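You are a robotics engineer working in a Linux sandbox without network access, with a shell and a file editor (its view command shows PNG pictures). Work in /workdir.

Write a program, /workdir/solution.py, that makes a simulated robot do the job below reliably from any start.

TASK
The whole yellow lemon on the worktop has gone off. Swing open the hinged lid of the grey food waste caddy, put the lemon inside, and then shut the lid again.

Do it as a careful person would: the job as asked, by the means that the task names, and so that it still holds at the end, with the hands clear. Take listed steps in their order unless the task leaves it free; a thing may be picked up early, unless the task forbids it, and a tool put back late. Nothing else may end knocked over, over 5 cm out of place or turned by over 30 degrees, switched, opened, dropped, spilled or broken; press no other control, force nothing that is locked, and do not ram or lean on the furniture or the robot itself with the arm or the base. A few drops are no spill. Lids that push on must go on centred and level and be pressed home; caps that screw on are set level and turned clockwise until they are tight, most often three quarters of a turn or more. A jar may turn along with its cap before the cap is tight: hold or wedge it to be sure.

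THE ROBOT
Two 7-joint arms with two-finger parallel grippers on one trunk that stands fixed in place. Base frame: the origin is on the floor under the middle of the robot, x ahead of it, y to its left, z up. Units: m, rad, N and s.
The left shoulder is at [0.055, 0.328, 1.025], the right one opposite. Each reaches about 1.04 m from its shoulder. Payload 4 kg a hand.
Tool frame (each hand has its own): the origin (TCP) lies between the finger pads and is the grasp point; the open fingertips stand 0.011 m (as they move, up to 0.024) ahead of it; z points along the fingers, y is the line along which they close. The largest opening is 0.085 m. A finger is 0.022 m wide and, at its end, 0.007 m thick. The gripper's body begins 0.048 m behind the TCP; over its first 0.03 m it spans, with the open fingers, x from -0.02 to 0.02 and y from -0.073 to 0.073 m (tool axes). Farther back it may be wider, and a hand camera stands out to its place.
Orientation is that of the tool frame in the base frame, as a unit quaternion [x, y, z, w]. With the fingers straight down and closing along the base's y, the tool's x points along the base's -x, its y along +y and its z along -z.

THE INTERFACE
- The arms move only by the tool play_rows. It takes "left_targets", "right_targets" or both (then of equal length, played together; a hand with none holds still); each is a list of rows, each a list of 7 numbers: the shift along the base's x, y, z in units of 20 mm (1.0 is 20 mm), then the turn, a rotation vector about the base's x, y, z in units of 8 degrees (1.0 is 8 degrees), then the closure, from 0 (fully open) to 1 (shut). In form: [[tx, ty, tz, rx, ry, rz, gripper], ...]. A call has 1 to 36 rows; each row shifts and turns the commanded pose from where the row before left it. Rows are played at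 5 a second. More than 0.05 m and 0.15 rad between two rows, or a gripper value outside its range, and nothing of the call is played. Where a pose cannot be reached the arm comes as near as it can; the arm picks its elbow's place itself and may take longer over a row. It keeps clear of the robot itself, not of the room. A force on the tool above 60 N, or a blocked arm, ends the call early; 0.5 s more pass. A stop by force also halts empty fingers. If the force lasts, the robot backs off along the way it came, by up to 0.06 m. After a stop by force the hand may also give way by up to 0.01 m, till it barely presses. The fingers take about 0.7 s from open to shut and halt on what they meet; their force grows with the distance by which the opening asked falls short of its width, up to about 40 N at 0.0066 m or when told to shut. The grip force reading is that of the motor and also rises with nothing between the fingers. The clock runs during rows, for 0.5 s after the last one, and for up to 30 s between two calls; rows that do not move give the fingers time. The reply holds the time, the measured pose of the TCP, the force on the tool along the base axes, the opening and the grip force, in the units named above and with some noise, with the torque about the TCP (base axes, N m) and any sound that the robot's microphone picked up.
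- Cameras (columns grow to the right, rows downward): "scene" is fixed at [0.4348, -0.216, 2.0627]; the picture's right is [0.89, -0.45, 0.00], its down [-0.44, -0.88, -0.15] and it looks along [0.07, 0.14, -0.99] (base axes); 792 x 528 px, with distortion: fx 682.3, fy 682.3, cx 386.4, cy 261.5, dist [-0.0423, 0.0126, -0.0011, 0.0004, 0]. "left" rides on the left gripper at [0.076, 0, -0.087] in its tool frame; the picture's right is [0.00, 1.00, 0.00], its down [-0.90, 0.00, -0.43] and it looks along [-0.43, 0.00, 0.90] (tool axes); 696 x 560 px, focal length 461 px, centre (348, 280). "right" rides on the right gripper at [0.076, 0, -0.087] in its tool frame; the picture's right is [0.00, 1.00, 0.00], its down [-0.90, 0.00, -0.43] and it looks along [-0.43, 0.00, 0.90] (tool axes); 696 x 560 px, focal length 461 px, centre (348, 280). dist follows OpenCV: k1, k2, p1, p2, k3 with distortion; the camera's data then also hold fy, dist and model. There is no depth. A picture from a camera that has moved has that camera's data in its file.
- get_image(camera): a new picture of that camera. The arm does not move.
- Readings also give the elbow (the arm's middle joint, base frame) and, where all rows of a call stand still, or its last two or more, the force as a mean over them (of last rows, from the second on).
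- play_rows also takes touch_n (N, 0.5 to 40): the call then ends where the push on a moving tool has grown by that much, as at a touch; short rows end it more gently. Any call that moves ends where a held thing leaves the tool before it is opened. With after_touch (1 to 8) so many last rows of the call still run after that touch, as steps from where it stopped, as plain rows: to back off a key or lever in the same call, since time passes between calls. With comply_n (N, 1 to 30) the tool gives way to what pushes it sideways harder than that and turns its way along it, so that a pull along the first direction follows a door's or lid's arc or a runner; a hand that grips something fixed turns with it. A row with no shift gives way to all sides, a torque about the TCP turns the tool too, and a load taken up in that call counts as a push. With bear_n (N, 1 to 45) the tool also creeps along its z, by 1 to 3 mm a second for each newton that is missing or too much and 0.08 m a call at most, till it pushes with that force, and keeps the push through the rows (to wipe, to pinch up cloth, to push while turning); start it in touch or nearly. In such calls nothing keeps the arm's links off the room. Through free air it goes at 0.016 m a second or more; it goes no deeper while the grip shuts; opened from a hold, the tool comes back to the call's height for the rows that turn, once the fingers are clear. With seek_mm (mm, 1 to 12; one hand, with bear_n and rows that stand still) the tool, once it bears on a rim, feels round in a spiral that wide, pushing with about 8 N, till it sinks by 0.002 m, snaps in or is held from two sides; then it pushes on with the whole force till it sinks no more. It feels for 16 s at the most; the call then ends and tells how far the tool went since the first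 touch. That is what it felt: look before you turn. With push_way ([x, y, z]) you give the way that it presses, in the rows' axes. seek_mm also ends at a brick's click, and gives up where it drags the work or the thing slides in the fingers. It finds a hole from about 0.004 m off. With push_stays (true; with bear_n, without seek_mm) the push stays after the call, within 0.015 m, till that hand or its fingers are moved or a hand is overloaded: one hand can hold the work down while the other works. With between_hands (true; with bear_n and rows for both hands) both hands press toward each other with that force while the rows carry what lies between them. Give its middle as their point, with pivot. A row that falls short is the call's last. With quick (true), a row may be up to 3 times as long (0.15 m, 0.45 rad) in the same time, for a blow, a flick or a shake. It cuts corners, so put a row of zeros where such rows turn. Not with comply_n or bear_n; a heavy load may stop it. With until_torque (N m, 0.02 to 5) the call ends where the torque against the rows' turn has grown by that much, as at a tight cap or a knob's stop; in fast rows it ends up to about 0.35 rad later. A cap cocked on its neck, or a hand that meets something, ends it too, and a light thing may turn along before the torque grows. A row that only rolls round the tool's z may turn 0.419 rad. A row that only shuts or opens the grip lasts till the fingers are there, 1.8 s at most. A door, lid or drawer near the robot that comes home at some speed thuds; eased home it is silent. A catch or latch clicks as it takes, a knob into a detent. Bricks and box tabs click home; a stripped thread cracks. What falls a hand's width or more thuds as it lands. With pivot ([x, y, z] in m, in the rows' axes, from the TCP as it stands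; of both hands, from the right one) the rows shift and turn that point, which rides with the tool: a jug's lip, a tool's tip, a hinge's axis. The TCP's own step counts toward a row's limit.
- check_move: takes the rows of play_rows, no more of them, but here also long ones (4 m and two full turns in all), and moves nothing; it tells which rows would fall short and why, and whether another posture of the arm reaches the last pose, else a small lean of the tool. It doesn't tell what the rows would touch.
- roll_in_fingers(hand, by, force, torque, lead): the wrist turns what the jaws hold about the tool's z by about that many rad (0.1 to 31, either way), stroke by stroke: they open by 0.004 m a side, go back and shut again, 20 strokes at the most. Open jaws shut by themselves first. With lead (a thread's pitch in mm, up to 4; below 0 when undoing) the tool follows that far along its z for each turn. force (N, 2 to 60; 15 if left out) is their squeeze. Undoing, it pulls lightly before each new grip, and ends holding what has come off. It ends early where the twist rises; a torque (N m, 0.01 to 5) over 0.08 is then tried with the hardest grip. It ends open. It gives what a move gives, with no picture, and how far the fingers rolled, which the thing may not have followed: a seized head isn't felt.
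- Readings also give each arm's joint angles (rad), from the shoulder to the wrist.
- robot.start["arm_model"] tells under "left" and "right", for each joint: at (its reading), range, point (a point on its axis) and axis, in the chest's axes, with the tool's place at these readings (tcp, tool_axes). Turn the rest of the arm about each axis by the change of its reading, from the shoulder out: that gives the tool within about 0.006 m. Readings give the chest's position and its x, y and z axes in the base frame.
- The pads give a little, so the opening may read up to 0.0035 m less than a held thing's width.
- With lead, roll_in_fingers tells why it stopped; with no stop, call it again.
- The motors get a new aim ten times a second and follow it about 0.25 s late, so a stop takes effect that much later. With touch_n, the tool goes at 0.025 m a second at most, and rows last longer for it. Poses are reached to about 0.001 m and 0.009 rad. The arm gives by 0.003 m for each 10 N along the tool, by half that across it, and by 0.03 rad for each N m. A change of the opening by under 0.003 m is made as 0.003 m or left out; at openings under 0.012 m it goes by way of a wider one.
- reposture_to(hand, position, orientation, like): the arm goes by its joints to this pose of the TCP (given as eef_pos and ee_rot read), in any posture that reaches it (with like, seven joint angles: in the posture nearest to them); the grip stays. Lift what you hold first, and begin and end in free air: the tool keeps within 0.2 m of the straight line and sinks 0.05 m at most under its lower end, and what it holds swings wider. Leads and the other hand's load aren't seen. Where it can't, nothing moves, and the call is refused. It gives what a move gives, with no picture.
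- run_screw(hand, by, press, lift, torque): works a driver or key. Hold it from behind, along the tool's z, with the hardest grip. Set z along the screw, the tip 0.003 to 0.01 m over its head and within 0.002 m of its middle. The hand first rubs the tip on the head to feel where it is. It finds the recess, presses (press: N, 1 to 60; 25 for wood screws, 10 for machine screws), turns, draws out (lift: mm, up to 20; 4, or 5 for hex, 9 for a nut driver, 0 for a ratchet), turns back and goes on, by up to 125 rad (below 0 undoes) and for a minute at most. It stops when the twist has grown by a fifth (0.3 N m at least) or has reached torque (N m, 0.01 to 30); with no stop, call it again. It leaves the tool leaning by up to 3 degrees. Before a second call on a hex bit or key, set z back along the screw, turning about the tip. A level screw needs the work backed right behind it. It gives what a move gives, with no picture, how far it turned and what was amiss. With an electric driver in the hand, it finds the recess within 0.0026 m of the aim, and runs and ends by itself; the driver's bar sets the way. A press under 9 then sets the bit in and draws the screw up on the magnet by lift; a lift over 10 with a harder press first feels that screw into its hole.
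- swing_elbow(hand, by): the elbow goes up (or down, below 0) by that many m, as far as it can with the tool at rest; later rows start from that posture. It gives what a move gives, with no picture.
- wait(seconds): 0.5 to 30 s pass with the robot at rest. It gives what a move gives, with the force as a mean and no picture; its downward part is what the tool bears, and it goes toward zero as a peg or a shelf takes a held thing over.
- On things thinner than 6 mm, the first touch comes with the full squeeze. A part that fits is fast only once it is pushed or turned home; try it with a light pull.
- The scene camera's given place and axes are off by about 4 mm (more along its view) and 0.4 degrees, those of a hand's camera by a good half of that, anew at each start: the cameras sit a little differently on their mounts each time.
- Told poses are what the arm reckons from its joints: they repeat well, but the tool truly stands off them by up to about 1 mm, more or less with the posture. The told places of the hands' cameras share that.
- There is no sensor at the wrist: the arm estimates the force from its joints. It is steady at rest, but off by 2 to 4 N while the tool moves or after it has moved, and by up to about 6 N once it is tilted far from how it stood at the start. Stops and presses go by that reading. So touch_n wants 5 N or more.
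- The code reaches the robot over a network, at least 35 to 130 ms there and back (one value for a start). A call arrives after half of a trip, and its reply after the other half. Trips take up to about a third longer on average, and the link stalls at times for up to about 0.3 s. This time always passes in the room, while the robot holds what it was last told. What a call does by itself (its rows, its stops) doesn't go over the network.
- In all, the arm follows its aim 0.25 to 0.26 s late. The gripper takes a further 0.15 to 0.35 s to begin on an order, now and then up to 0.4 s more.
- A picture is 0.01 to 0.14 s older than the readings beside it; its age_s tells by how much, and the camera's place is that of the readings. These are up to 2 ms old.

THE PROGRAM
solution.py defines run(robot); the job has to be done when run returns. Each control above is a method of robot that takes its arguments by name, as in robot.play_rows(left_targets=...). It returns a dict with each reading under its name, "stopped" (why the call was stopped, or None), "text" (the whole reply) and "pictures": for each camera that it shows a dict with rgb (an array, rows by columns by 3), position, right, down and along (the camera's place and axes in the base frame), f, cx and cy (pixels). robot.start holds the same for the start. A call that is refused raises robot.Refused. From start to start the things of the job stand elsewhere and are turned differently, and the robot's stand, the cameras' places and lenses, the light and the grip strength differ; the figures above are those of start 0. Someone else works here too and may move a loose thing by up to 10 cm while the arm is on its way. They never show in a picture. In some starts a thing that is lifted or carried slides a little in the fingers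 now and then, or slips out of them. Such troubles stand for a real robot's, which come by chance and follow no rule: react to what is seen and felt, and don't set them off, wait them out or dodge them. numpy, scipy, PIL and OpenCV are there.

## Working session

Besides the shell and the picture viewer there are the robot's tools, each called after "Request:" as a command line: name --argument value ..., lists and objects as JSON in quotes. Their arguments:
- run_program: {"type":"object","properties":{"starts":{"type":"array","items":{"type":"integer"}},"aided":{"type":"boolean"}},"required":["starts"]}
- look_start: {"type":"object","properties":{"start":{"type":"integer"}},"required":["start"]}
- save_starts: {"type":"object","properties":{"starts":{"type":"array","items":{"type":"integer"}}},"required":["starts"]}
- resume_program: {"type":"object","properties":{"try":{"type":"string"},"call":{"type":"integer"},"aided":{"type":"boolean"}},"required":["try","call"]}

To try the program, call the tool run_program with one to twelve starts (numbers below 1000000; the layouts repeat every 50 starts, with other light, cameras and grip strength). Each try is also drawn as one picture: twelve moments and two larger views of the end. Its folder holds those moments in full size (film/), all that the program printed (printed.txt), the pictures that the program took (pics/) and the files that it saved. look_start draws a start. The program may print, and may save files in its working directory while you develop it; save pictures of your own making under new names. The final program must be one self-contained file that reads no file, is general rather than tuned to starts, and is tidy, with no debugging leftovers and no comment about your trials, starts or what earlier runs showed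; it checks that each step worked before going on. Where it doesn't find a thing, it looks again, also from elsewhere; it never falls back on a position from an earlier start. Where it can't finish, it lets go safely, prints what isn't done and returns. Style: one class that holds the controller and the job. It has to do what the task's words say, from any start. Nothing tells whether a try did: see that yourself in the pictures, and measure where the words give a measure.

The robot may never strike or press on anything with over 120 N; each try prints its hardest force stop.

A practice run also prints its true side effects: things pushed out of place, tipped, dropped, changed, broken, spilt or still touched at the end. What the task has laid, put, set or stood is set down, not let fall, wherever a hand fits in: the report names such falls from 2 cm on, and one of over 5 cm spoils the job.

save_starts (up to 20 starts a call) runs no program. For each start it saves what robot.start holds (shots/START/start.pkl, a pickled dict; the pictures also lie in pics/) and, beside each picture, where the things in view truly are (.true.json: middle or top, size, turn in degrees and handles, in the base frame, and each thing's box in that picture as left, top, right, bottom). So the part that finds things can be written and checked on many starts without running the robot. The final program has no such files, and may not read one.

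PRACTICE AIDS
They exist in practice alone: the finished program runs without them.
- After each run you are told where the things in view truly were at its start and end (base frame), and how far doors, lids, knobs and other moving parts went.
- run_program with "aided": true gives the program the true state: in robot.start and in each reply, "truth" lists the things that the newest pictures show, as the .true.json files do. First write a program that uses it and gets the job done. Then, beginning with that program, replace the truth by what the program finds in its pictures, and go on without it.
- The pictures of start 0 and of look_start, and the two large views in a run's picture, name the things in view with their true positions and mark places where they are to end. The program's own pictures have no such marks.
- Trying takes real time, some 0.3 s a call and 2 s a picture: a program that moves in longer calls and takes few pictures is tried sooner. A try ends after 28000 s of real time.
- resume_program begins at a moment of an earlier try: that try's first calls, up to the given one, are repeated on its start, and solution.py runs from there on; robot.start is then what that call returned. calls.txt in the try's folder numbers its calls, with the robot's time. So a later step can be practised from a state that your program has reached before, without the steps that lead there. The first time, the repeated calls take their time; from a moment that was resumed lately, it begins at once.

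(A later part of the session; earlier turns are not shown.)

```bash
cd /workdir && wc -l dev/main.py dev/log.py && sed -n 1,330p dev/main.py
```

```text
 1021 dev/main.py
   79 dev/log.py
 1100 total
"""Swing the food waste caddy's lid open by its tab, set the lemon down inside and shut the lid."""
import cv2
import numpy as np
from scipy.spatial.transform import Rotation, Slerp

UP = np.array([0.0, 0.0, 1.0])
RANDOM = np.random.default_rng(0)
WORKTOP = 0.9
CLEAR_DEPTH = 0.39  # behind this much of the worktop stand the tap and the washing-up

SIDE = {"left": 1, "right": -1}
UPPER_ARM, FOREARM, HAND = 0.4208, 0.3145, 0.3096
FULL_OPENING = 0.0853
CAMERA_PLACE = np.array([0.076, 0.0, -0.087])
CAMERA_AXES = {"right": (0, 1, 0), "down": (-0.902, 0, -0.4317), "along": (-0.4317, 0, 0.902)}

# The caddy's frame: origin under its middle, x toward the tab, z up. The lid's frame starts at the hinge.
HINGE = np.array([-0.095, 0.0, 0.189])
TAB = np.array([0.1955, 0.0, 0.004])
TAB_SECTION = np.array([(190, 0, 6.5), (196, 0, 6.5), (197.5, 0, 5), (197.5, 0, 3), (196, 0, 1.8), (190, 0, 1.8)]) / 1000
TAB_WIDTH = 0.07
RIM, RIM_RADIUS = np.array([(0.187, 0, 0.005), (0.187, 0, 0.007)]), 0.005  # the lid's rounded edge beside the tab
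OPEN = np.radians(108)
ARC = np.linspace(0, OPEN, 13)
CADDY_FLOOR = 0.004
QUARTER_TURN = np.array([0, 0, 0, np.pi / 2, 0, 0])
LEMON_RADIUS, LEMON_REACH = 0.029, 0.04
NO_LOAD = np.zeros((0, 4))

# Pinches of the tab's two ends: where across the pad they lie, the hand's roll, and the hand's range
# of lean toward the hinge, on the way and with the lid shut (degrees, 0 is square to the lid).
PINCHES = [(-0.0085, 0, (-135, 42.5), (-110, 42.5)), (0.0085, 0, (-200, -45), (-92, -45))]
PINCHES += [(-0.009, roll, (-50, 42.5), (-3, 42.5)) for roll in (-14, -7, 7, 14)]


# ---------------------------------------------------------------- geometry

def unit(v):
    return v / np.linalg.norm(v, axis=-1, keepdims=True)


def turn(axis, angle):
    """Rotation matrices about a coordinate axis."""
    c, s = np.cos(angle), np.sin(angle)
    i, j = (axis + 1) % 3, (axis + 2) % 3
    R = np.zeros(np.shape(angle) + (3, 3))
    R[..., axis, axis] = 1
    R[..., i, i], R[..., i, j], R[..., j, i], R[..., j, j] = c, -s, s, c
    return R


def frames(poses):
    """Positions and rotations for rows of x, y, z, yaw and two tilts."""
    return poses[..., :3], turn(0, poses[..., 4]) @ turn(1, poses[..., 5]) @ turn(2, poses[..., 3])


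def placed(points, origin, axes):
    return origin[..., None, :] + points @ np.swapaxes(axes, -1, -2)


def beyond(a, b):
    """Signed distance from the region where both a and b are negative."""
    return np.hypot(np.maximum(a, 0), np.maximum(b, 0)) + np.minimum(np.maximum(a, b), 0)


def outside(x, y, half_x, half_y, radius):
    """Signed distance from a rounded rectangle."""
    return beyond(np.abs(x) - half_x + radius, np.abs(y) - half_y + radius) - radius


def caddy_gap(points, lid, with_bail=True):
    """Signed distance from the caddy's wall, lid and folded carrying handle."""
    x, y, z = np.moveaxis(points, -1, 0)
    side = outside(x, y, 0.088, 0.101, 0.033) + 0.07 * np.clip(0.188 - z, 0, 0.188)
    gap = beyond(np.abs(side - 0.003) - 0.0035, z - 0.188)
    if with_bail:
        gap = np.minimum(gap, beyond(np.maximum(outside(x + 0.064, y, 0.068, 0.117, 0.01), -side), np.abs(z - 0.156) - 0.009))
    x, z = x - HINGE[0], z - HINGE[2]
    x, z = x * np.cos(lid) + z * np.sin(lid), z * np.cos(lid) - x * np.sin(lid)
    return np.minimum(gap, beyond(outside(x - 0.096, y, 0.091, 0.104, 0.035), np.abs(z - 0.006) - 0.001) - 0.005)


def minimise(cost, start, spread, rounds=12, count=160):
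    """Cross-entropy search; cost takes one candidate per row."""
    mean = best = np.array(start, float)
    cover = np.diag(np.square(spread))
    for _ in range(rounds):
        tries = np.vstack([best, mean, RANDOM.multivariate_normal(mean, cover, count)])
        costs = cost(tries)
        elite = tries[np.argsort(costs)[:count // 8]]
        cover = 0.3 * cover + 0.7 * (elite - mean).T @ (elite - mean) / len(elite)
        mean, best = elite.mean(0), elite[0]
    return best, costs.min()


def penalty(slack):
    """Cost of margins that are comfortable from 1 on and broken below 0."""
    return (np.maximum(1 - slack, 0) ** 2 + 20 * np.maximum(-slack, 0)).sum(-1)


# ---------------------------------------------------------------- arm and hand

def shoulder(hand):
    return np.array([0.06, 0.33 * SIDE[hand], 1.025])


def joints_for(hand, p, R):
    """The six angles that give a tool pose with the elbow at its highest."""
    wrist = p - HAND * R[..., 2] - shoulder(hand)
    span = np.linalg.norm(wrist, axis=-1)
    swing = np.arctan2(wrist[..., 1], wrist[..., 0])
    bend = np.arccos(np.clip((span ** 2 - UPPER_ARM ** 2 - FOREARM ** 2) / (2 * UPPER_ARM * FOREARM), -1, 1))
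    lean = np.arccos(wrist[..., 2] / span) - np.arctan2(FOREARM * np.sin(bend), UPPER_ARM + FOREARM * np.cos(bend))
    M = turn(1, -lean - bend) @ turn(2, -swing) @ R * [-1, -1, 1]
    return np.stack([swing, lean, bend, np.arctan2(M[..., 1, 2], M[..., 0, 2]),
                     np.arccos(np.clip(M[..., 2, 2], -1, 1)), np.arctan2(M[..., 2, 1], -M[..., 2, 0])], -1)


def elbow_at(hand, q):
    return shoulder(hand) + UPPER_ARM * (turn(2, q[..., 0]) @ turn(1, q[..., 1]))[..., 2]


def pose_for(hand, q):
    fore = turn(2, q[..., 0]) @ turn(1, q[..., 1] + q[..., 2])
    R = fore @ turn(2, q[..., 3]) @ turn(1, q[..., 4]) @ turn(2, q[..., 5]) * [-1, -1, 1]
    return elbow_at(hand, q) + FOREARM * fore[..., 2] + HAND * R[..., 2], R


def rest_joints(hand):
    return np.array([1.35 * SIDE[hand], 0.0, 1.45, 0.0, 1.55, 0.0])


def pad_tip(width):
    """How far the fingertips stand ahead of the TCP at an opening."""
    return np.sqrt(0.0575 ** 2 - (width / 2 - 0.0057) ** 2) - 0.033


def pinch_depth(roll):
    """How far the middle of a pinched tab lies behind the fingertips."""
    return 0.004 + TAB_WIDTH / 2 * abs(np.sin(roll)) if roll else 0.0025


def seat(pinch, lean):
    """How far out from its place on the tab a pinch stands when the pads touch the lid's rim."""
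    across, roll, _ = pinch
    gaps = np.arange(-0.002, 0.008, 0.0002)
    rim = placed((RIM[:, None] - TAB - np.outer(gaps, [1, 0, 0])).reshape(-1, 3), np.zeros(3), turn(1, lean))
    reach = pinch_depth(roll) + TAB_WIDTH / 2 * abs(np.sin(roll))
    clear = beyond(np.abs(rim[..., 0] + across) - 0.011, -rim[..., 2] - reach) > RIM_RADIUS
    return gaps[clear.reshape(np.shape(lean) + (2, -1)).all(-2).argmax(-1)]


def hand_balls(width, with_fingertips=True):
    """The hand as rows of x, y, z and radius in the tool frame."""
    y, tip = width / 2, pad_tip(width)
    half = [(0, 0.046 + 0.4 * y, -0.038, 0.013), (0, 0.059, -0.062, 0.015), (0, 0.055, -0.084, 0.015),
            (0, 0.036, -0.056, 0.02), (0, 0.022, -0.08, 0.028), (0.06, 0.028, -0.154, 0.025)]
    if with_fingertips:
        half += [(0, y + 0.012, tip - 0.03, 0.011)] + [(x, y + 0.004, tip - 0.005, 0.007) for x in (-0.006, 0.006)]
    middle = [(0, 0, z, 0.041) for z in np.arange(-0.115, -0.28, -0.025)]
    middle += [(-0.042, 0, -0.1, 0.025), (0.082, 0, -0.098, 0.026), (0.06, 0, -0.154, 0.025)]
    return np.vstack([half, np.array(half) * [1, -1, 1, 1], middle])


# ---------------------------------------------------------------- pictures

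def project(view, points):
    local = (points - view["position"]) @ np.column_stack([view["right"], view["down"], view["along"]])
    x, y = np.moveaxis(local[..., :2] / np.maximum(local[..., 2:], 0.01), -1, 0)
    if view.get("dist") is not None:
        k1, k2, p1, p2, k3 = view["dist"]
        r = np.minimum(x * x + y * y, 2.0)
        gain = 1 + r * (k1 + r * (k2 + r * k3))
        x, y = x * gain + 2 * p1 * x * y + p2 * (r + 2 * x * x), y * gain + p1 * (r + 2 * y * y) + 2 * p2 * x * y
    return np.stack([view["cx"] + view["f"] * x, view["cy"] + view.get("fy", view["f"]) * y], -1)


def sight(view, pixels):
    """Unit rays through pixels."""
    matrix = np.array([[view["f"], 0, view["cx"]], [0, view.get("fy", view["f"]), view["cy"]], [0, 0, 1.0]])
    lens = np.zeros(5) if view.get("dist") is None else np.array(view["dist"], float)
    flat = cv2.undistortPoints(pixels.reshape(-1, 1, 2).astype(float), matrix, lens)[:, 0]
    return unit(flat[:, :1] * view["right"] + flat[:, 1:] * view["down"] + view["along"])


def in_view(view, points):
    pixels = project(view, points)
    return ((pixels > 3) & (pixels < np.array(view["rgb"].shape[1::-1]) - 4)).all(-1)


def sample(image, pixels):
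    flat = pixels.reshape(-1, pixels.shape[-2], 2).astype(np.float32)
    return cv2.remap(image, flat, None, cv2.INTER_LINEAR).reshape(*pixels.shape[:-1], -1)


def gradients(view, blur):
    known = view.setdefault("gradients", {})
    if blur not in known:
        image = cv2.GaussianBlur(np.sqrt(view["rgb"].astype(np.float32) / 255), (0, 0), blur)
        known[blur] = [cv2.Sobel(image, cv2.CV_32F, 1 - k, k) * blur / 8 for k in (0, 1)]
    return known[blur]


def support(view, blur, points, tangents, origin, axes):
    """From 0 to 1 for each outline point: how clearly the picture shows an edge along its tangent."""
    pixels = project(view, placed(points, origin, axes))
    way = project(view, placed(points + 0.001 * tangents, origin, axes)) - pixels
    way /= np.linalg.norm(way, axis=-1, keepdims=True) + 1e-9
    gx, gy = (sample(slope, pixels) for slope in gradients(view, blur))
    across = np.linalg.norm(gx * way[..., 1:] - gy * way[..., :1], axis=-1)
    along = np.linalg.norm(gx * way[..., :1] + gy * way[..., 1:], axis=-1)
    edge = np.maximum(across - along, 0)
    return edge / (edge + 0.03)


def polyline(corners, count):
    """Evenly spaced points and their tangents."""
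    corners = np.asarray(corners, float)
    run = np.r_[0, np.cumsum(np.linalg.norm(np.diff(corners, axis=0), axis=1))]
    marks = (np.arange(count) + 0.5) / count * run[-1]
    points = np.column_stack([np.interp(marks, run, column) for column in corners.T])
    return points, unit(np.diff(corners, axis=0))[np.searchsorted(run, marks) - 1]


def ring(half_x, half_y, radius, height, count):
    """A level rounded rectangle, anticlockwise."""
    angles = np.linspace(0, np.pi / 2, 12) + np.pi / 2 * np.arange(4)[:, None]
    x = np.array([[1], [-1], [-1], [1]]) * (half_x - radius) + radius * np.cos(angles)
    y = np.array([[1], [1], [-1], [-1]]) * (half_y - radius) + radius * np.sin(angles)
    corners = np.column_stack([x.ravel(), y.ravel(), np.full(x.size, height)])
    return polyline(np.vstack([corners, corners[0]]), count)


def contour(points, tangents, radius, eye, side=None):
    """The silhouette of a tube round a line; by default the outer one of an anticlockwise line."""
    side = np.sign((eye - points)[:, 2:]) if side is None else side
    return points + radius * side * unit(np.cross(tangents, eye - points)), tangents


def pad_edges(width):
    """The edges of both finger pads that the hand's camera sees, in the tool frame."""
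    lines = [((0.0108, y, -0.024), (0.0108, y, 0.005)) for y in (0.0016, 0.0067)]
    lines += [((-0.0108, 0, -0.024), (-0.0108, 0, 0.005)), ((-0.007, 0, 0.0109), (0.007, 0, 0.0109)),
              ((0.0108, 0.002, -0.0263), (0.0108, 0.006, -0.0263)), ((0.0096, 0.001, 0.0097), (0.0096, 0.006, 0.0097)),
              ((-0.009, 0, -0.0263), (0.009, 0, -0.0263))]
    parts = [polyline((np.array(line) + [0, width / 2, 0]) * [1, side, 1], 7) for line in lines for side in (1, -1)]
    return [np.vstack(column) for column in zip(*parts)]


def tab_edges(eye):
    """The outline of the tab as an eye sees it, all in the lid's frame."""
    rays = unit((TAB_SECTION - eye) * [1, 0, 1])
    bearings = np.cross(rays, rays.mean(0))[:, 1]
    a, b, half = TAB_SECTION[bearings.argmin()], TAB_SECTION[bearings.argmax()], np.array([0, TAB_WIDTH / 2, 0])
    return [polyline([a - half, a + half], 10), polyline([b - half, b + half], 10),
            polyline([a - half, b - half], 4), polyline([a + half, b + half], 4)]


def caddy_edges(eye, lid):
    """The caddy's outline points and tangents that an eye sees, all in the caddy's frame."""
    swing = turn(1, -lid)
    lid_eye = (eye - HINGE) @ swing
    points, tangents = ring(0.0905, 0.1035, 0.0345, 0.006, 80)
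    free = (points[:, 0] < 0) | (np.abs(points[:, 1]) > 0.037)
    slab = contour(points[free] + [0.096, 0, 0], tangents[free], 0.0055, lid_eye)
    points, tangents = ring(0.092, 0.105, 0.035, 0.012 if lid_eye[2] > 0.006 else 0.0, 48)
    face = points + [0.096, 0, 0], tangents
    parts = [(p @ swing.T + HINGE, t @ swing.T) for p, t in [slab, face] + tab_edges(lid_eye)]
    bail = np.array([(0, 0.115, 0.164), (-0.116, 0.115, 0.152), (-0.127, 0.104, 0.152)])
    bail = polyline(np.vstack([bail, bail[::-1] * [1, -1, 1]]), 20)
    parts += [contour(*bail, 0.003, eye, side) for side in (1, -1)]
    parts.append(contour(*ring(0.092, 0.105, 0.037, 0.184, 40), 0.0038, eye))
    if lid:
        parts += [ring(0.094, 0.107, 0.04, 0.188, 40), ring(0.087, 0.1, 0.033, 0.188, 40), ring(0.072, 0.086, 0.029, 0.007, 24)]
    points, tangents = (np.vstack(column) for column in zip(*parts))
    rays = points[:, None] + np.arange(0.008, 0.3, 0.002)[:, None] * unit(eye - points)[:, None]
    seen = caddy_gap(rays, lid, with_bail=False).min(1) > -0.0015
    return points[seen], tangents[seen]


def visible_edges(view, pose, lid):
    origin, axes = frames(pose)
    points, tangents = caddy_edges((view["position"] - origin) @ axes, lid)
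    keep = in_view(view, placed(points, origin, axes)) & ~hidden(view, placed(points, origin, axes))
    return points[keep], tangents[keep]


def fit_caddy(views, pose, lid, spread, blurs):
    """Move the caddy's model onto the pictures' edges; gives the score and the pose."""
    spread = np.array([spread, spread, 0.001, spread * 8, 0.003, 0.003])
    for blur in blurs:
        edges = [visible_edges(view, pose, lid) for view in views]
        if min(len(points) for points, _ in edges) < 20:
            return 0.0, pose

        def cost(poses):
            unlevel = (((poses[:, [2, 4, 5]] - [WORKTOP, 0, 0]) / [0.001, 0.004, 0.004]) ** 2).sum(1)
            seen = [support(view, blur, *edge, *frames(poses)) for view, edge in zip(views, edges)]
            return 0.003 * unlevel - np.hstack(seen).mean(1)

        pose, value = minimise(cost, pose, spread, 8, 96)
        spread = spread / 2
    return -value, pose


def evidence(view, pose, lid):
    """How much more of the caddy's outline the picture shows than chance would; fair between open and shut."""
    edges = visible_edges(view, pose, lid)
    return (support(view, 1.2, *edges, *frames(pose)) - 0.25).sum() if len(edges[0]) else 0.0


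def hidden(view, points):
    """Which points the robot's own hand, or what it holds, covers."""
    balls = view.get("covers", np.zeros((0, 4)))
    rays, centres = unit(points - view["position"]), balls[:, :3] - view["position"]
    ahead = rays @ centres.T
    return ((ahead > 0) & ((centres ** 2).sum(1) - ahead ** 2 < balls[:, 3] ** 2)).any(1)


def pose_grid(xs, ys, yaws):
    x, y, yaw = np.meshgrid(xs, ys, yaws)
    return np.column_stack([x.ravel(), y.ravel(), np.full(x.size, WORKTOP), yaw.ravel(), np.zeros((x.size, 2))])


def peaks(poses, scores, apart):
    """The four best poses that lie so far apart."""
    found = []
    for _ in range(4):
        found.append(poses[scores.argmax()])
        scores = np.where(np.linalg.norm(poses[:, :2] - found[-1][:2], axis=1) < apart, -np.inf, scores)
```

```bash
cd /workdir && sed -n 330,700p dev/main.py
```

```text
        scores = np.where(np.linalg.norm(poses[:, :2] - found[-1][:2], axis=1) < apart, -np.inf, scores)
    return found


def search_caddy(view):
    """Rough poses, up to quarter turns, of plain rounded rectangles at the height of the caddy's top."""
    poses = pose_grid(np.arange(0.2, 1, 0.0125), np.arange(-0.85, 0.7, 0.0125), np.arange(0, np.pi, np.pi / 18))
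    poses = poses[in_view(view, poses[:, :3] + 0.19 * UP)]
    busy = np.sqrt(sum((slope ** 2).sum(-1) for slope in gradients(view, 1.5)))
    busy = cv2.GaussianBlur(busy / (busy + 0.03), (0, 0), 3)
    points, tangents = ring(0.096, 0.109, 0.04, 0.192, 32)
    inner = np.vstack([points * [k, k, 1] for k in (0.75, 0.4)])[::2]
    scores = np.concatenate([support(view, 3, points, tangents, *frames(some)).mean(1)
                             - sample(busy, project(view, placed(inner, *frames(some)))).mean((1, 2))
                             for some in np.array_split(poses, len(poses) // 10000 + 1)])
    return peaks(poses, scores, 0.04)


def search_near(view, pose, lid, span):
    """Rough poses of the caddy within a span of a known one."""
    edges, steps = visible_edges(view, pose, lid), np.linspace(-span, span, 25)
    if len(edges[0]) < 20:
        return []
    poses = pose_grid(pose[0] + steps, pose[1] + steps, pose[3] + 3 * steps[::2])
    return peaks(poses, support(view, 3, *edges, *frames(poses)).mean(1), span / 7)


def yellow_blobs(view, height):
    """Centre, heading and size of each lemon-yellow patch, taken to lie at a height; the yellowest first."""
    r, g, b = np.moveaxis(cv2.GaussianBlur(view["rgb"].astype(np.float32), (0, 0), 1), -1, 0)
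    yellow = (g - b - np.abs(r - g)) / (np.maximum(r, g) + 15)
    mask = cv2.morphologyEx((yellow > 0.25).astype(np.uint8), cv2.MORPH_OPEN, np.ones((3, 3)))
    count, labels, stats, _ = cv2.connectedComponentsWithStats(mask)
    found = []
    for label in 1 + np.flatnonzero(stats[1:count, cv2.CC_STAT_AREA] > 60):
        patch = labels == label
        strength = np.percentile(yellow[patch], 75)
        core = patch & (yellow > 0.5 * strength)
        rays = sight(view, cv2.convexHull(cv2.findNonZero(core.astype(np.uint8))))
        middle = unit(rays.mean(0))
        plane = np.linalg.svd(middle[None])[2][1:]
        m = cv2.moments((1000 * rays @ plane.T / (rays @ middle)[:, None]).astype(np.float32))
        if m["m00"] <= 0 or middle[2] > -0.2 or strength < 0.36:
            continue
        middle = unit(middle + np.array([m["m10"], m["m01"]]) / m["m00"] / 1000 @ plane)
        depth = (height - view["position"][2]) / middle[2]
        spread, ways = np.linalg.eigh(np.array([[m["mu20"], m["mu11"]], [m["mu11"], m["mu02"]]]) / m["m00"])
        axis = ways[:, 1] @ plane
        axis -= middle * axis[2] / middle[2]
        found.append((strength, view["position"] + depth * middle, np.arctan2(axis[1], axis[0]), 0.004 * np.sqrt(spread) * depth))
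    return [blob[1:] for blob in sorted(found, key=lambda blob: -blob[0])]


def worktop_edge(view, origin):
    """The worktop's inward direction and its front edge's offset along it: where the wood begins."""
    x, y = np.meshgrid(*[np.arange(-0.6, 0.6, 0.008)] * 2)
    offsets = np.stack([x, y, 0 * x], -1)
    grey = np.median(sample(view["rgb"], project(view, origin + ring(0.05, 0.05, 0.02, 0.2, 40)[0])), 0)
    colour = cv2.blur(sample(view["rgb"], project(view, origin + offsets)) / np.maximum(grey, 1), (2, 2))
    seen = in_view(view, origin + offsets)
    wood, offsets = (colour[..., 2] < 0.72 * colour[..., 0])[seen], offsets[seen]
    ways = turn(2, np.radians(np.arange(-70, 71, 2)))[..., 0]
    steps = []
    for inward in ways:
        bins = np.round(offsets @ inward / 0.01).astype(int) + 100
        share = np.bincount(bins, wood, 200) / (np.bincount(bins, minlength=200) + 5)
        steps.append([share[k:k + 8].sum() - share[k - 8:k].sum() for k in range(70, 100)])
    way, k = np.unravel_index(np.argmax(steps), np.shape(steps))
    return ways[way], origin @ ways[way] + (k - 30.5) * 0.01


class CaddyJob:
    """The controller of both arms and the steps of the job. A step that can't be done raises RuntimeError."""

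    def __init__(self, robot):
        self.robot = robot
        self.state = dict(robot.start)
        self.aim = {hand: self.pose(hand) for hand in SIDE}
        self.opening = dict.fromkeys(SIDE, FULL_OPENING)
        self.load = dict.fromkeys(SIDE, NO_LOAD)
        self.mounts = {hand: self.calibrate(hand) for hand in SIDE}
        self.caddy = None
        self.lid = 0.0
        self.inward, self.front = None, None
        self.picked_at = None

    # ------------------------------------------------------------ moving

    def pose(self, hand):
        return np.array(self.state[hand + "_eef_pos"]), Rotation.from_quat(self.state[hand + "_ee_rot"]).as_matrix()

    def width(self, hand):
        return self.state[hand + "_gripper_width"]

    def note(self, hand, reply):
        """Take in a reply; tells whether the hand stands where it was sent."""
        self.state.update(reply)
        (p, R), (aim_p, aim_R) = self.pose(hand), self.aim[hand]
        arrived = (not reply["stopped"] and not any("out of reach" in key for key in reply)
                   and np.linalg.norm(p - aim_p) < 0.01 and Rotation.from_matrix(R @ aim_R.T).magnitude() < 0.08)
        if not arrived:
            self.aim[hand] = p, R
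        return arrived

    def rows(self, hand, p, R, step):
        """Even rows from the present aim through the poses, and the pose after each row."""
        p = np.vstack([self.aim[hand][0], p])
        R = Rotation.from_matrix(np.vstack([self.aim[hand][1][None], np.reshape(R, (-1, 3, 3))]))
        lengths = np.maximum(np.linalg.norm(np.diff(p, axis=0), axis=1), (R[1:] * R[:-1].inv()).magnitude() / 4)
        run = np.r_[0, np.cumsum(lengths / step + 1e-9)]
        marks = np.linspace(0, run[-1], int(np.ceil(run[-1])) + 1)
        p, R = np.column_stack([np.interp(marks, run, column) for column in p.T]), Slerp(run, R)(marks)
        rows = np.column_stack([np.diff(p, axis=0) / 0.02, (R[1:] * R[:-1].inv()).as_rotvec() / np.radians(8),
                                np.full(len(p) - 1, 1 - self.opening[hand] / FULL_OPENING)])
        return rows, p[1:], R[1:].as_matrix()

    def follow(self, hand, p, R, step=0.025, **options):
        """Move through the poses by so much a row; tells whether the last one was reached."""
        rows, p, R = self.rows(hand, p, R, step)
        for part in np.array_split(np.arange(len(rows)), (len(rows) + 35) // 36):
            self.aim[hand] = p[part[-1]], R[part[-1]]
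            if not self.note(hand, self.robot.play_rows(**{hand + "_targets": rows[part].tolist()}, **options)):
                return False
        return True

    def grip(self, hand, opening):
        self.opening[hand] = opening
        row = [0.0] * 6 + [1 - opening / FULL_OPENING]
        self.note(hand, self.robot.play_rows(**{hand + "_targets": [row] * 3}))

    def raise_elbow(self, hand):
        """Bring the arm back to the posture that the plans assume."""
        lack = elbow_at(hand, joints_for(hand, *self.aim[hand]))[2] - self.state[hand + "_elbow"][2]
        if lack > 0.015:
            try:
                self.note(hand, self.robot.swing_elbow(hand=hand, by=float(lack)))
            except self.robot.Refused:
                pass

    def unfold(self, hand, height):
        """From any posture, by way of a height, to the rest posture: beside the trunk and out of the scene camera's way."""
        p, R = self.aim[hand]
        self.follow(hand, p + max(height - p[2], 0.01) * UP, R)
        q = rest_joints(hand)
        p, R = pose_for(hand, q)
        like = np.insert(q, 2, 0) * np.array([-SIDE[hand], 1, SIDE[hand], 1, SIDE[hand], 1, SIDE[hand]])
        self.aim[hand] = p, R
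        self.note(hand, self.robot.reposture_to(hand=hand, position=p.tolist(), like=like.tolist(),
                                                orientation=Rotation.from_matrix(R).as_quat().tolist()))

    def sweep(self, hand, p, R):
        """Go round the caddy to a pose and raise the elbow there; tells whether it got there."""
        first = joints_for(hand, *self.aim[hand])
        first[5] += 2 * np.pi * round((SIDE[hand] * self.state[hand + "_joint angles"][6] - first[5]) / (2 * np.pi))
        cost, *poses = self.plan_route(hand, first, (p, R), self.load[hand])
        arrived = np.isfinite(cost) and self.follow(hand, *poses)
        if not self.state["stopped"]:
            self.raise_elbow(hand)
        return arrived

    def travel(self, hand, p, R):
        """Go to a pose through free air, with the other arm at rest; tells whether it got there."""
        for other in set(SIDE) - {hand}:
            self.rest(other)
        for _ in range(3):
            if self.sweep(hand, p, R):
                return True
            if self.state["stopped"]:
                break
        return False

    def resting(self, hand):
        q = rest_joints(hand)
        return (np.linalg.norm(self.pose(hand)[0] - pose_for(hand, q)[0]) < 0.05
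                and np.linalg.norm(self.state[hand + "_elbow"] - elbow_at(hand, q)) < 0.035)

    def rest(self, hand):
        if not self.resting(hand):
            self.sweep(hand, *pose_for(hand, rest_joints(hand)))
        if not self.resting(hand):
            self.unfold(hand, WORKTOP + 0.45)

    # ------------------------------------------------------------ seeing

    def calibrate(self, hand):
        """Where the hand's camera truly sits in the tool frame, from the finger pads in its picture."""
        view = dict(self.robot.start["pictures"][hand], position=np.zeros(3), **CAMERA_AXES)
        points, tangents = pad_edges(self.width(hand))
        spread = np.array([0.002] * 3 + [0.004] * 3)
        error = np.zeros(6)
        for blur in (4, 2, 1):
            def cost(errors):
                seen = support(view, blur, points - CAMERA_PLACE, tangents, *frames(errors))
                return 0.002 * ((errors / spread) ** 2).sum(1) - seen.mean(1)

            error, _ = minimise(cost, error, spread * blur / 4)
        shift, R = frames(error)
        return CAMERA_PLACE - shift @ R, {name: np.array(axis) @ R for name, axis in CAMERA_AXES.items()}

    def look(self, camera):
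        reply = self.robot.get_image(camera=camera)
        self.state.update(reply)
        view = dict(reply["pictures"][camera])
        if camera in SIDE:
            (p, R), (place, axes) = self.pose(camera), self.mounts[camera]
            self.aim[camera] = p, R
            view.update({name: R @ axis for name, axis in axes.items()}, position=p + R @ place)
            balls = self.balls(camera)
            balls = balls[balls[:, 2] > -0.07]
            view["covers"] = np.column_stack([placed(balls[:, :3], p, R), balls[:, 3] + 0.002])
        return view

    def overview(self):
        """A picture of the whole scene, with both arms out of the way."""
        for hand in SIDE:
            self.rest(hand)
        return self.look("scene")

    def find_caddy(self):
        """Find the caddy in the scene, first of all near where it last was, and tell its lid's state."""
        for attempt in range(3):
            view = self.overview()
            if self.caddy is not None and not attempt:
                guesses = [(rough, lid) for lid in (0.0, OPEN) for rough in search_near(view, self.caddy, lid, 0.13)]
            else:
                guesses = [(rough + quarter * QUARTER_TURN, lid)
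                           for rough in search_caddy(view) for quarter in range(4) for lid in (0.0, OPEN)]
            fits = [(fit_caddy([view], rough, lid, 0.008, (3, 1.5, 0.8))[1], lid) for rough, lid in guesses]
            best = max(fits, key=lambda fit: evidence(view, *fit), default=None)
            if best and evidence(view, *best) > 20:
                self.caddy, self.lid = best
                if self.inward is None:
                    self.inward, self.front = worktop_edge(view, self.caddy[:3])
                return
        raise RuntimeError("the caddy can't be found")

    def survey(self, view):
        """Refine the caddy's pose from close by; gives how far it was off, or infinity if it isn't seen."""
        fits = [fit_caddy([view], rough, self.lid, 0.002, (2.5, 1.2)) for rough in search_near(view, self.caddy, self.lid, 0.036)]
        score, pose = max(fits, key=lambda fit: fit[0], default=(0.0, None))
        if score < 0.36:
            return np.inf
        if not self.lid:
            # The shut caddy looks much the same from behind.
            _, about = fit_caddy([view], pose + 2 * QUARTER_TURN, 0.0, 0.003, (2.5, 1.2))
            if evidence(view, about, 0.0) > evidence(view, pose, 0.0) + 4:
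                pose = about
        off = np.linalg.norm((pose - self.caddy)[:4] * [1, 1, 1, 0.1])
        self.caddy = pose
        return off

    def confirm(self, views):
        """Fit the caddy to all these pictures at once; tells whether the last one still shows it there."""
        _, self.caddy = fit_caddy(views, self.caddy, self.lid, 0.0015, (2.5, 1.2))
        before, now = (fit_caddy([view], self.caddy, self.lid, 0.0005, (1.2,))[0] for view in views[-2:])
        return now > max(0.5 * before, 0.17)

    def spot_lemon(self, view):
        """The lemon's centre and heading if the picture shows all of it outside the caddy."""
        for centre, heading, (short, long) in yellow_blobs(view, WORKTOP + LEMON_RADIUS):
            if 0.049 < short < 0.068 and long < 0.095 and not self.in_caddy(centre):
                return centre, heading
        return None

    def in_caddy(self, point):
        origin, axes = frames(self.caddy)
        return outside(*((point - origin) @ axes)[:2], 0.078, 0.091, 0.03) < 0

    def sees_lemon_inside(self, view):
        blobs = yellow_blobs(view, self.caddy[2] + CADDY_FLOOR + LEMON_RADIUS)
        return any(self.in_caddy(centre) and size[0] > 0.012 for centre, _, size in blobs)

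    def search_lemon(self):
        """Look for the lemon along the worktop with the hands' cameras."""
        along = np.cross(UP, self.inward)
        for offset in (0.2, -0.2, 0.45, -0.45, 0.7):
            spot = self.strip_point(offset) + 0.35 * UP
            hand = "left" if spot[1] > 0 else "right"
            if self.travel(hand, *self.ease(hand, spot, np.column_stack([self.inward, -along, -UP]))):
                lemon = self.spot_lemon(self.look(hand))
                if lemon:
                    return lemon
        raise RuntimeError("the lemon can't be found")

    def strip_point(self, offset):
        """A point on the free front strip of the worktop, so far to the left of the caddy."""
        point = self.caddy[:3] + offset * np.cross(UP, self.inward)
        return point + (self.front + 0.11 - point @ self.inward) * self.inward

    # ------------------------------------------------------------ planning

    def balls(self, hand):
        return np.vstack([hand_balls(self.width(hand)), self.load[hand]])

    def slack(self, hand, p, R, balls, lid, room):
        """Margins of tool poses: to the room, and to the arm's reach and joint ranges."""
        q = joints_for(hand, p, R)
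        wrist, elbow = p - HAND * R[..., 2], elbow_at(hand, q)
        forearm = wrist[..., None, :] + np.linspace(0, 1, 8)[:, None] * (elbow - wrist)[..., None, :]
        points = np.concatenate([placed(balls[:, :3], p, R), forearm], -2)
        origin, axes = frames(self.caddy)
        gap = np.minimum(caddy_gap((points - origin) @ axes, np.asarray(lid)[..., None]), points[..., 2] - WORKTOP)
        gap = np.minimum(gap, self.front + CLEAR_DEPTH - points @ self.inward)
        gap = (gap - np.r_[balls[:, 3], np.full(8, 0.052)]) / np.r_[np.full(len(balls), room), np.full(8, max(room, 0.03))]
        span = wrist - shoulder(hand)
        # With the elbow swung to the best side, the wrist has to bend only this much.
        least_bend = (np.arccos((unit(span) * R[..., 2]).sum(-1).clip(-1, 1))
                      - np.arccos((unit(span) * unit(wrist - elbow)).sum(-1).clip(-1, 1)))
        return np.stack([gap.min(-1), (0.732 - np.linalg.norm(span, axis=-1)) / 0.04, (2.5 - q[..., 2]) / 0.3,
                         (2.8 - np.abs(q[..., 3])) / 0.8, (q[..., 4] - 0.15) / 0.35, (2.45 - q[..., 4]) / 0.6,
                         (2.0 - least_bend) / 0.25, (2.95 - np.abs(q[..., 5])) / 0.7], -1)

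    def ease(self, hand, p, R):
        """A comfortable pose in free air near the given one."""
        balls, spread = self.balls(hand), np.array([0.02] * 3 + [0.15] * 3)

        def poses(changes):
            shift, twist = frames(changes)
            return p + shift, twist @ R

        def cost(changes):
            return penalty(self.slack(hand, *poses(changes), balls, self.lid, 0.04)) + 0.15 * ((changes / spread) ** 2).sum(1)

        return poses(minimise(cost, np.zeros(6), spread, 8)[0])

    def viewpoint(self, hand, p, R):
        """A pose near the given one from which the camera looks down on the caddy's top and lid, past the fingers."""
        balls, spread = self.balls(hand), np.array([0.06] * 3 + [0.15] * 3)
        corners = ring(0.096, 0.109, 0.04, 0.0, 8)[0] + [0.096, 0, 0]
        corners = placed(np.vstack([corners, corners @ turn(1, self.lid)]) + HINGE, *frames(self.caddy))

        def poses(changes):
            shift, twist = frames(changes)
            return p + shift, twist @ R

        def cost(changes):
            places, turns = poses(changes)
            local = ((corners - places[:, None]) @ turns - CAMERA_PLACE) @ np.transpose(list(CAMERA_AXES.values()))
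            x, y = np.moveaxis(local[..., :2] / local[..., 2:].clip(min=0.01), -1, 0)
            cut = (np.abs(x) - 0.66).clip(min=0) + (np.abs(y + 0.18) - 0.36).clip(min=0)
            low = (0.65 - unit(places + turns @ CAMERA_PLACE - corners[:8].mean(0))[:, 2]).clip(min=0)
            return (penalty(self.slack(hand, places, turns, balls, self.lid, 0.07)) + 8 * cut.mean(1) + 8 * low ** 2
                    + 0.02 * ((changes / spread) ** 2).sum(1))

        return poses(minimise(cost, np.zeros(6), 2 * spread, 20)[0])

    def plan_route(self, hand, first, goal, load):
        """The cost and poses of a short sweep from joint angles round the caddy to a pose; infinite if it would touch."""
        last, balls = joints_for(hand, *goal), np.vstack([hand_balls(0.08), load])

        def route(bends, count):
            t = np.linspace(0, 1, count)[:, None]
            bow = np.sin(np.pi * t) * bends[..., None, :6] + np.sin(2 * np.pi * t) * bends[..., None, 6:]
            return pose_for(hand, first + t * (last - first) + bow)

        def cost(bends):
            p, R = route(bends, 31)
            slack = self.slack(hand, p, R, balls, self.lid, 0.05)
            # Half a stride is taken off each gap, so that the thin lid can't hide between two poses.
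            gap = slack[..., 0] - np.linalg.norm(np.gradient(p, axis=1), axis=-1) / 2 / 0.05
            slack[..., 0] = 1 + 2 * (gap - 1).clip(max=0) + 2 * gap.clip(max=0)
            costs = penalty(slack)
            if len(load):
                # A load stays low and over the middle of the free strip, where a slip does least harm.
                costs += ((p @ self.inward - self.front - 0.13) / 0.12) ** 4 + 2 * (p[..., 2] - WORKTOP)
            return costs.mean(1) + 0.3 * (bends[:, :6] ** 2 + 4 * bends[:, 6:] ** 2).sum(1)

        spread = min(1.0, np.abs(last - first).max() + 0.05) * np.repeat([0.3, 0.1], 6)
        for scatter in (0, 1.5, 2.5):
            seeds = scatter * spread * RANDOM.normal(size=(300 if scatter else 1, 12))
            bends, value = minimise(cost, seeds[cost(seeds).argmin()], spread, 14, 96)
```

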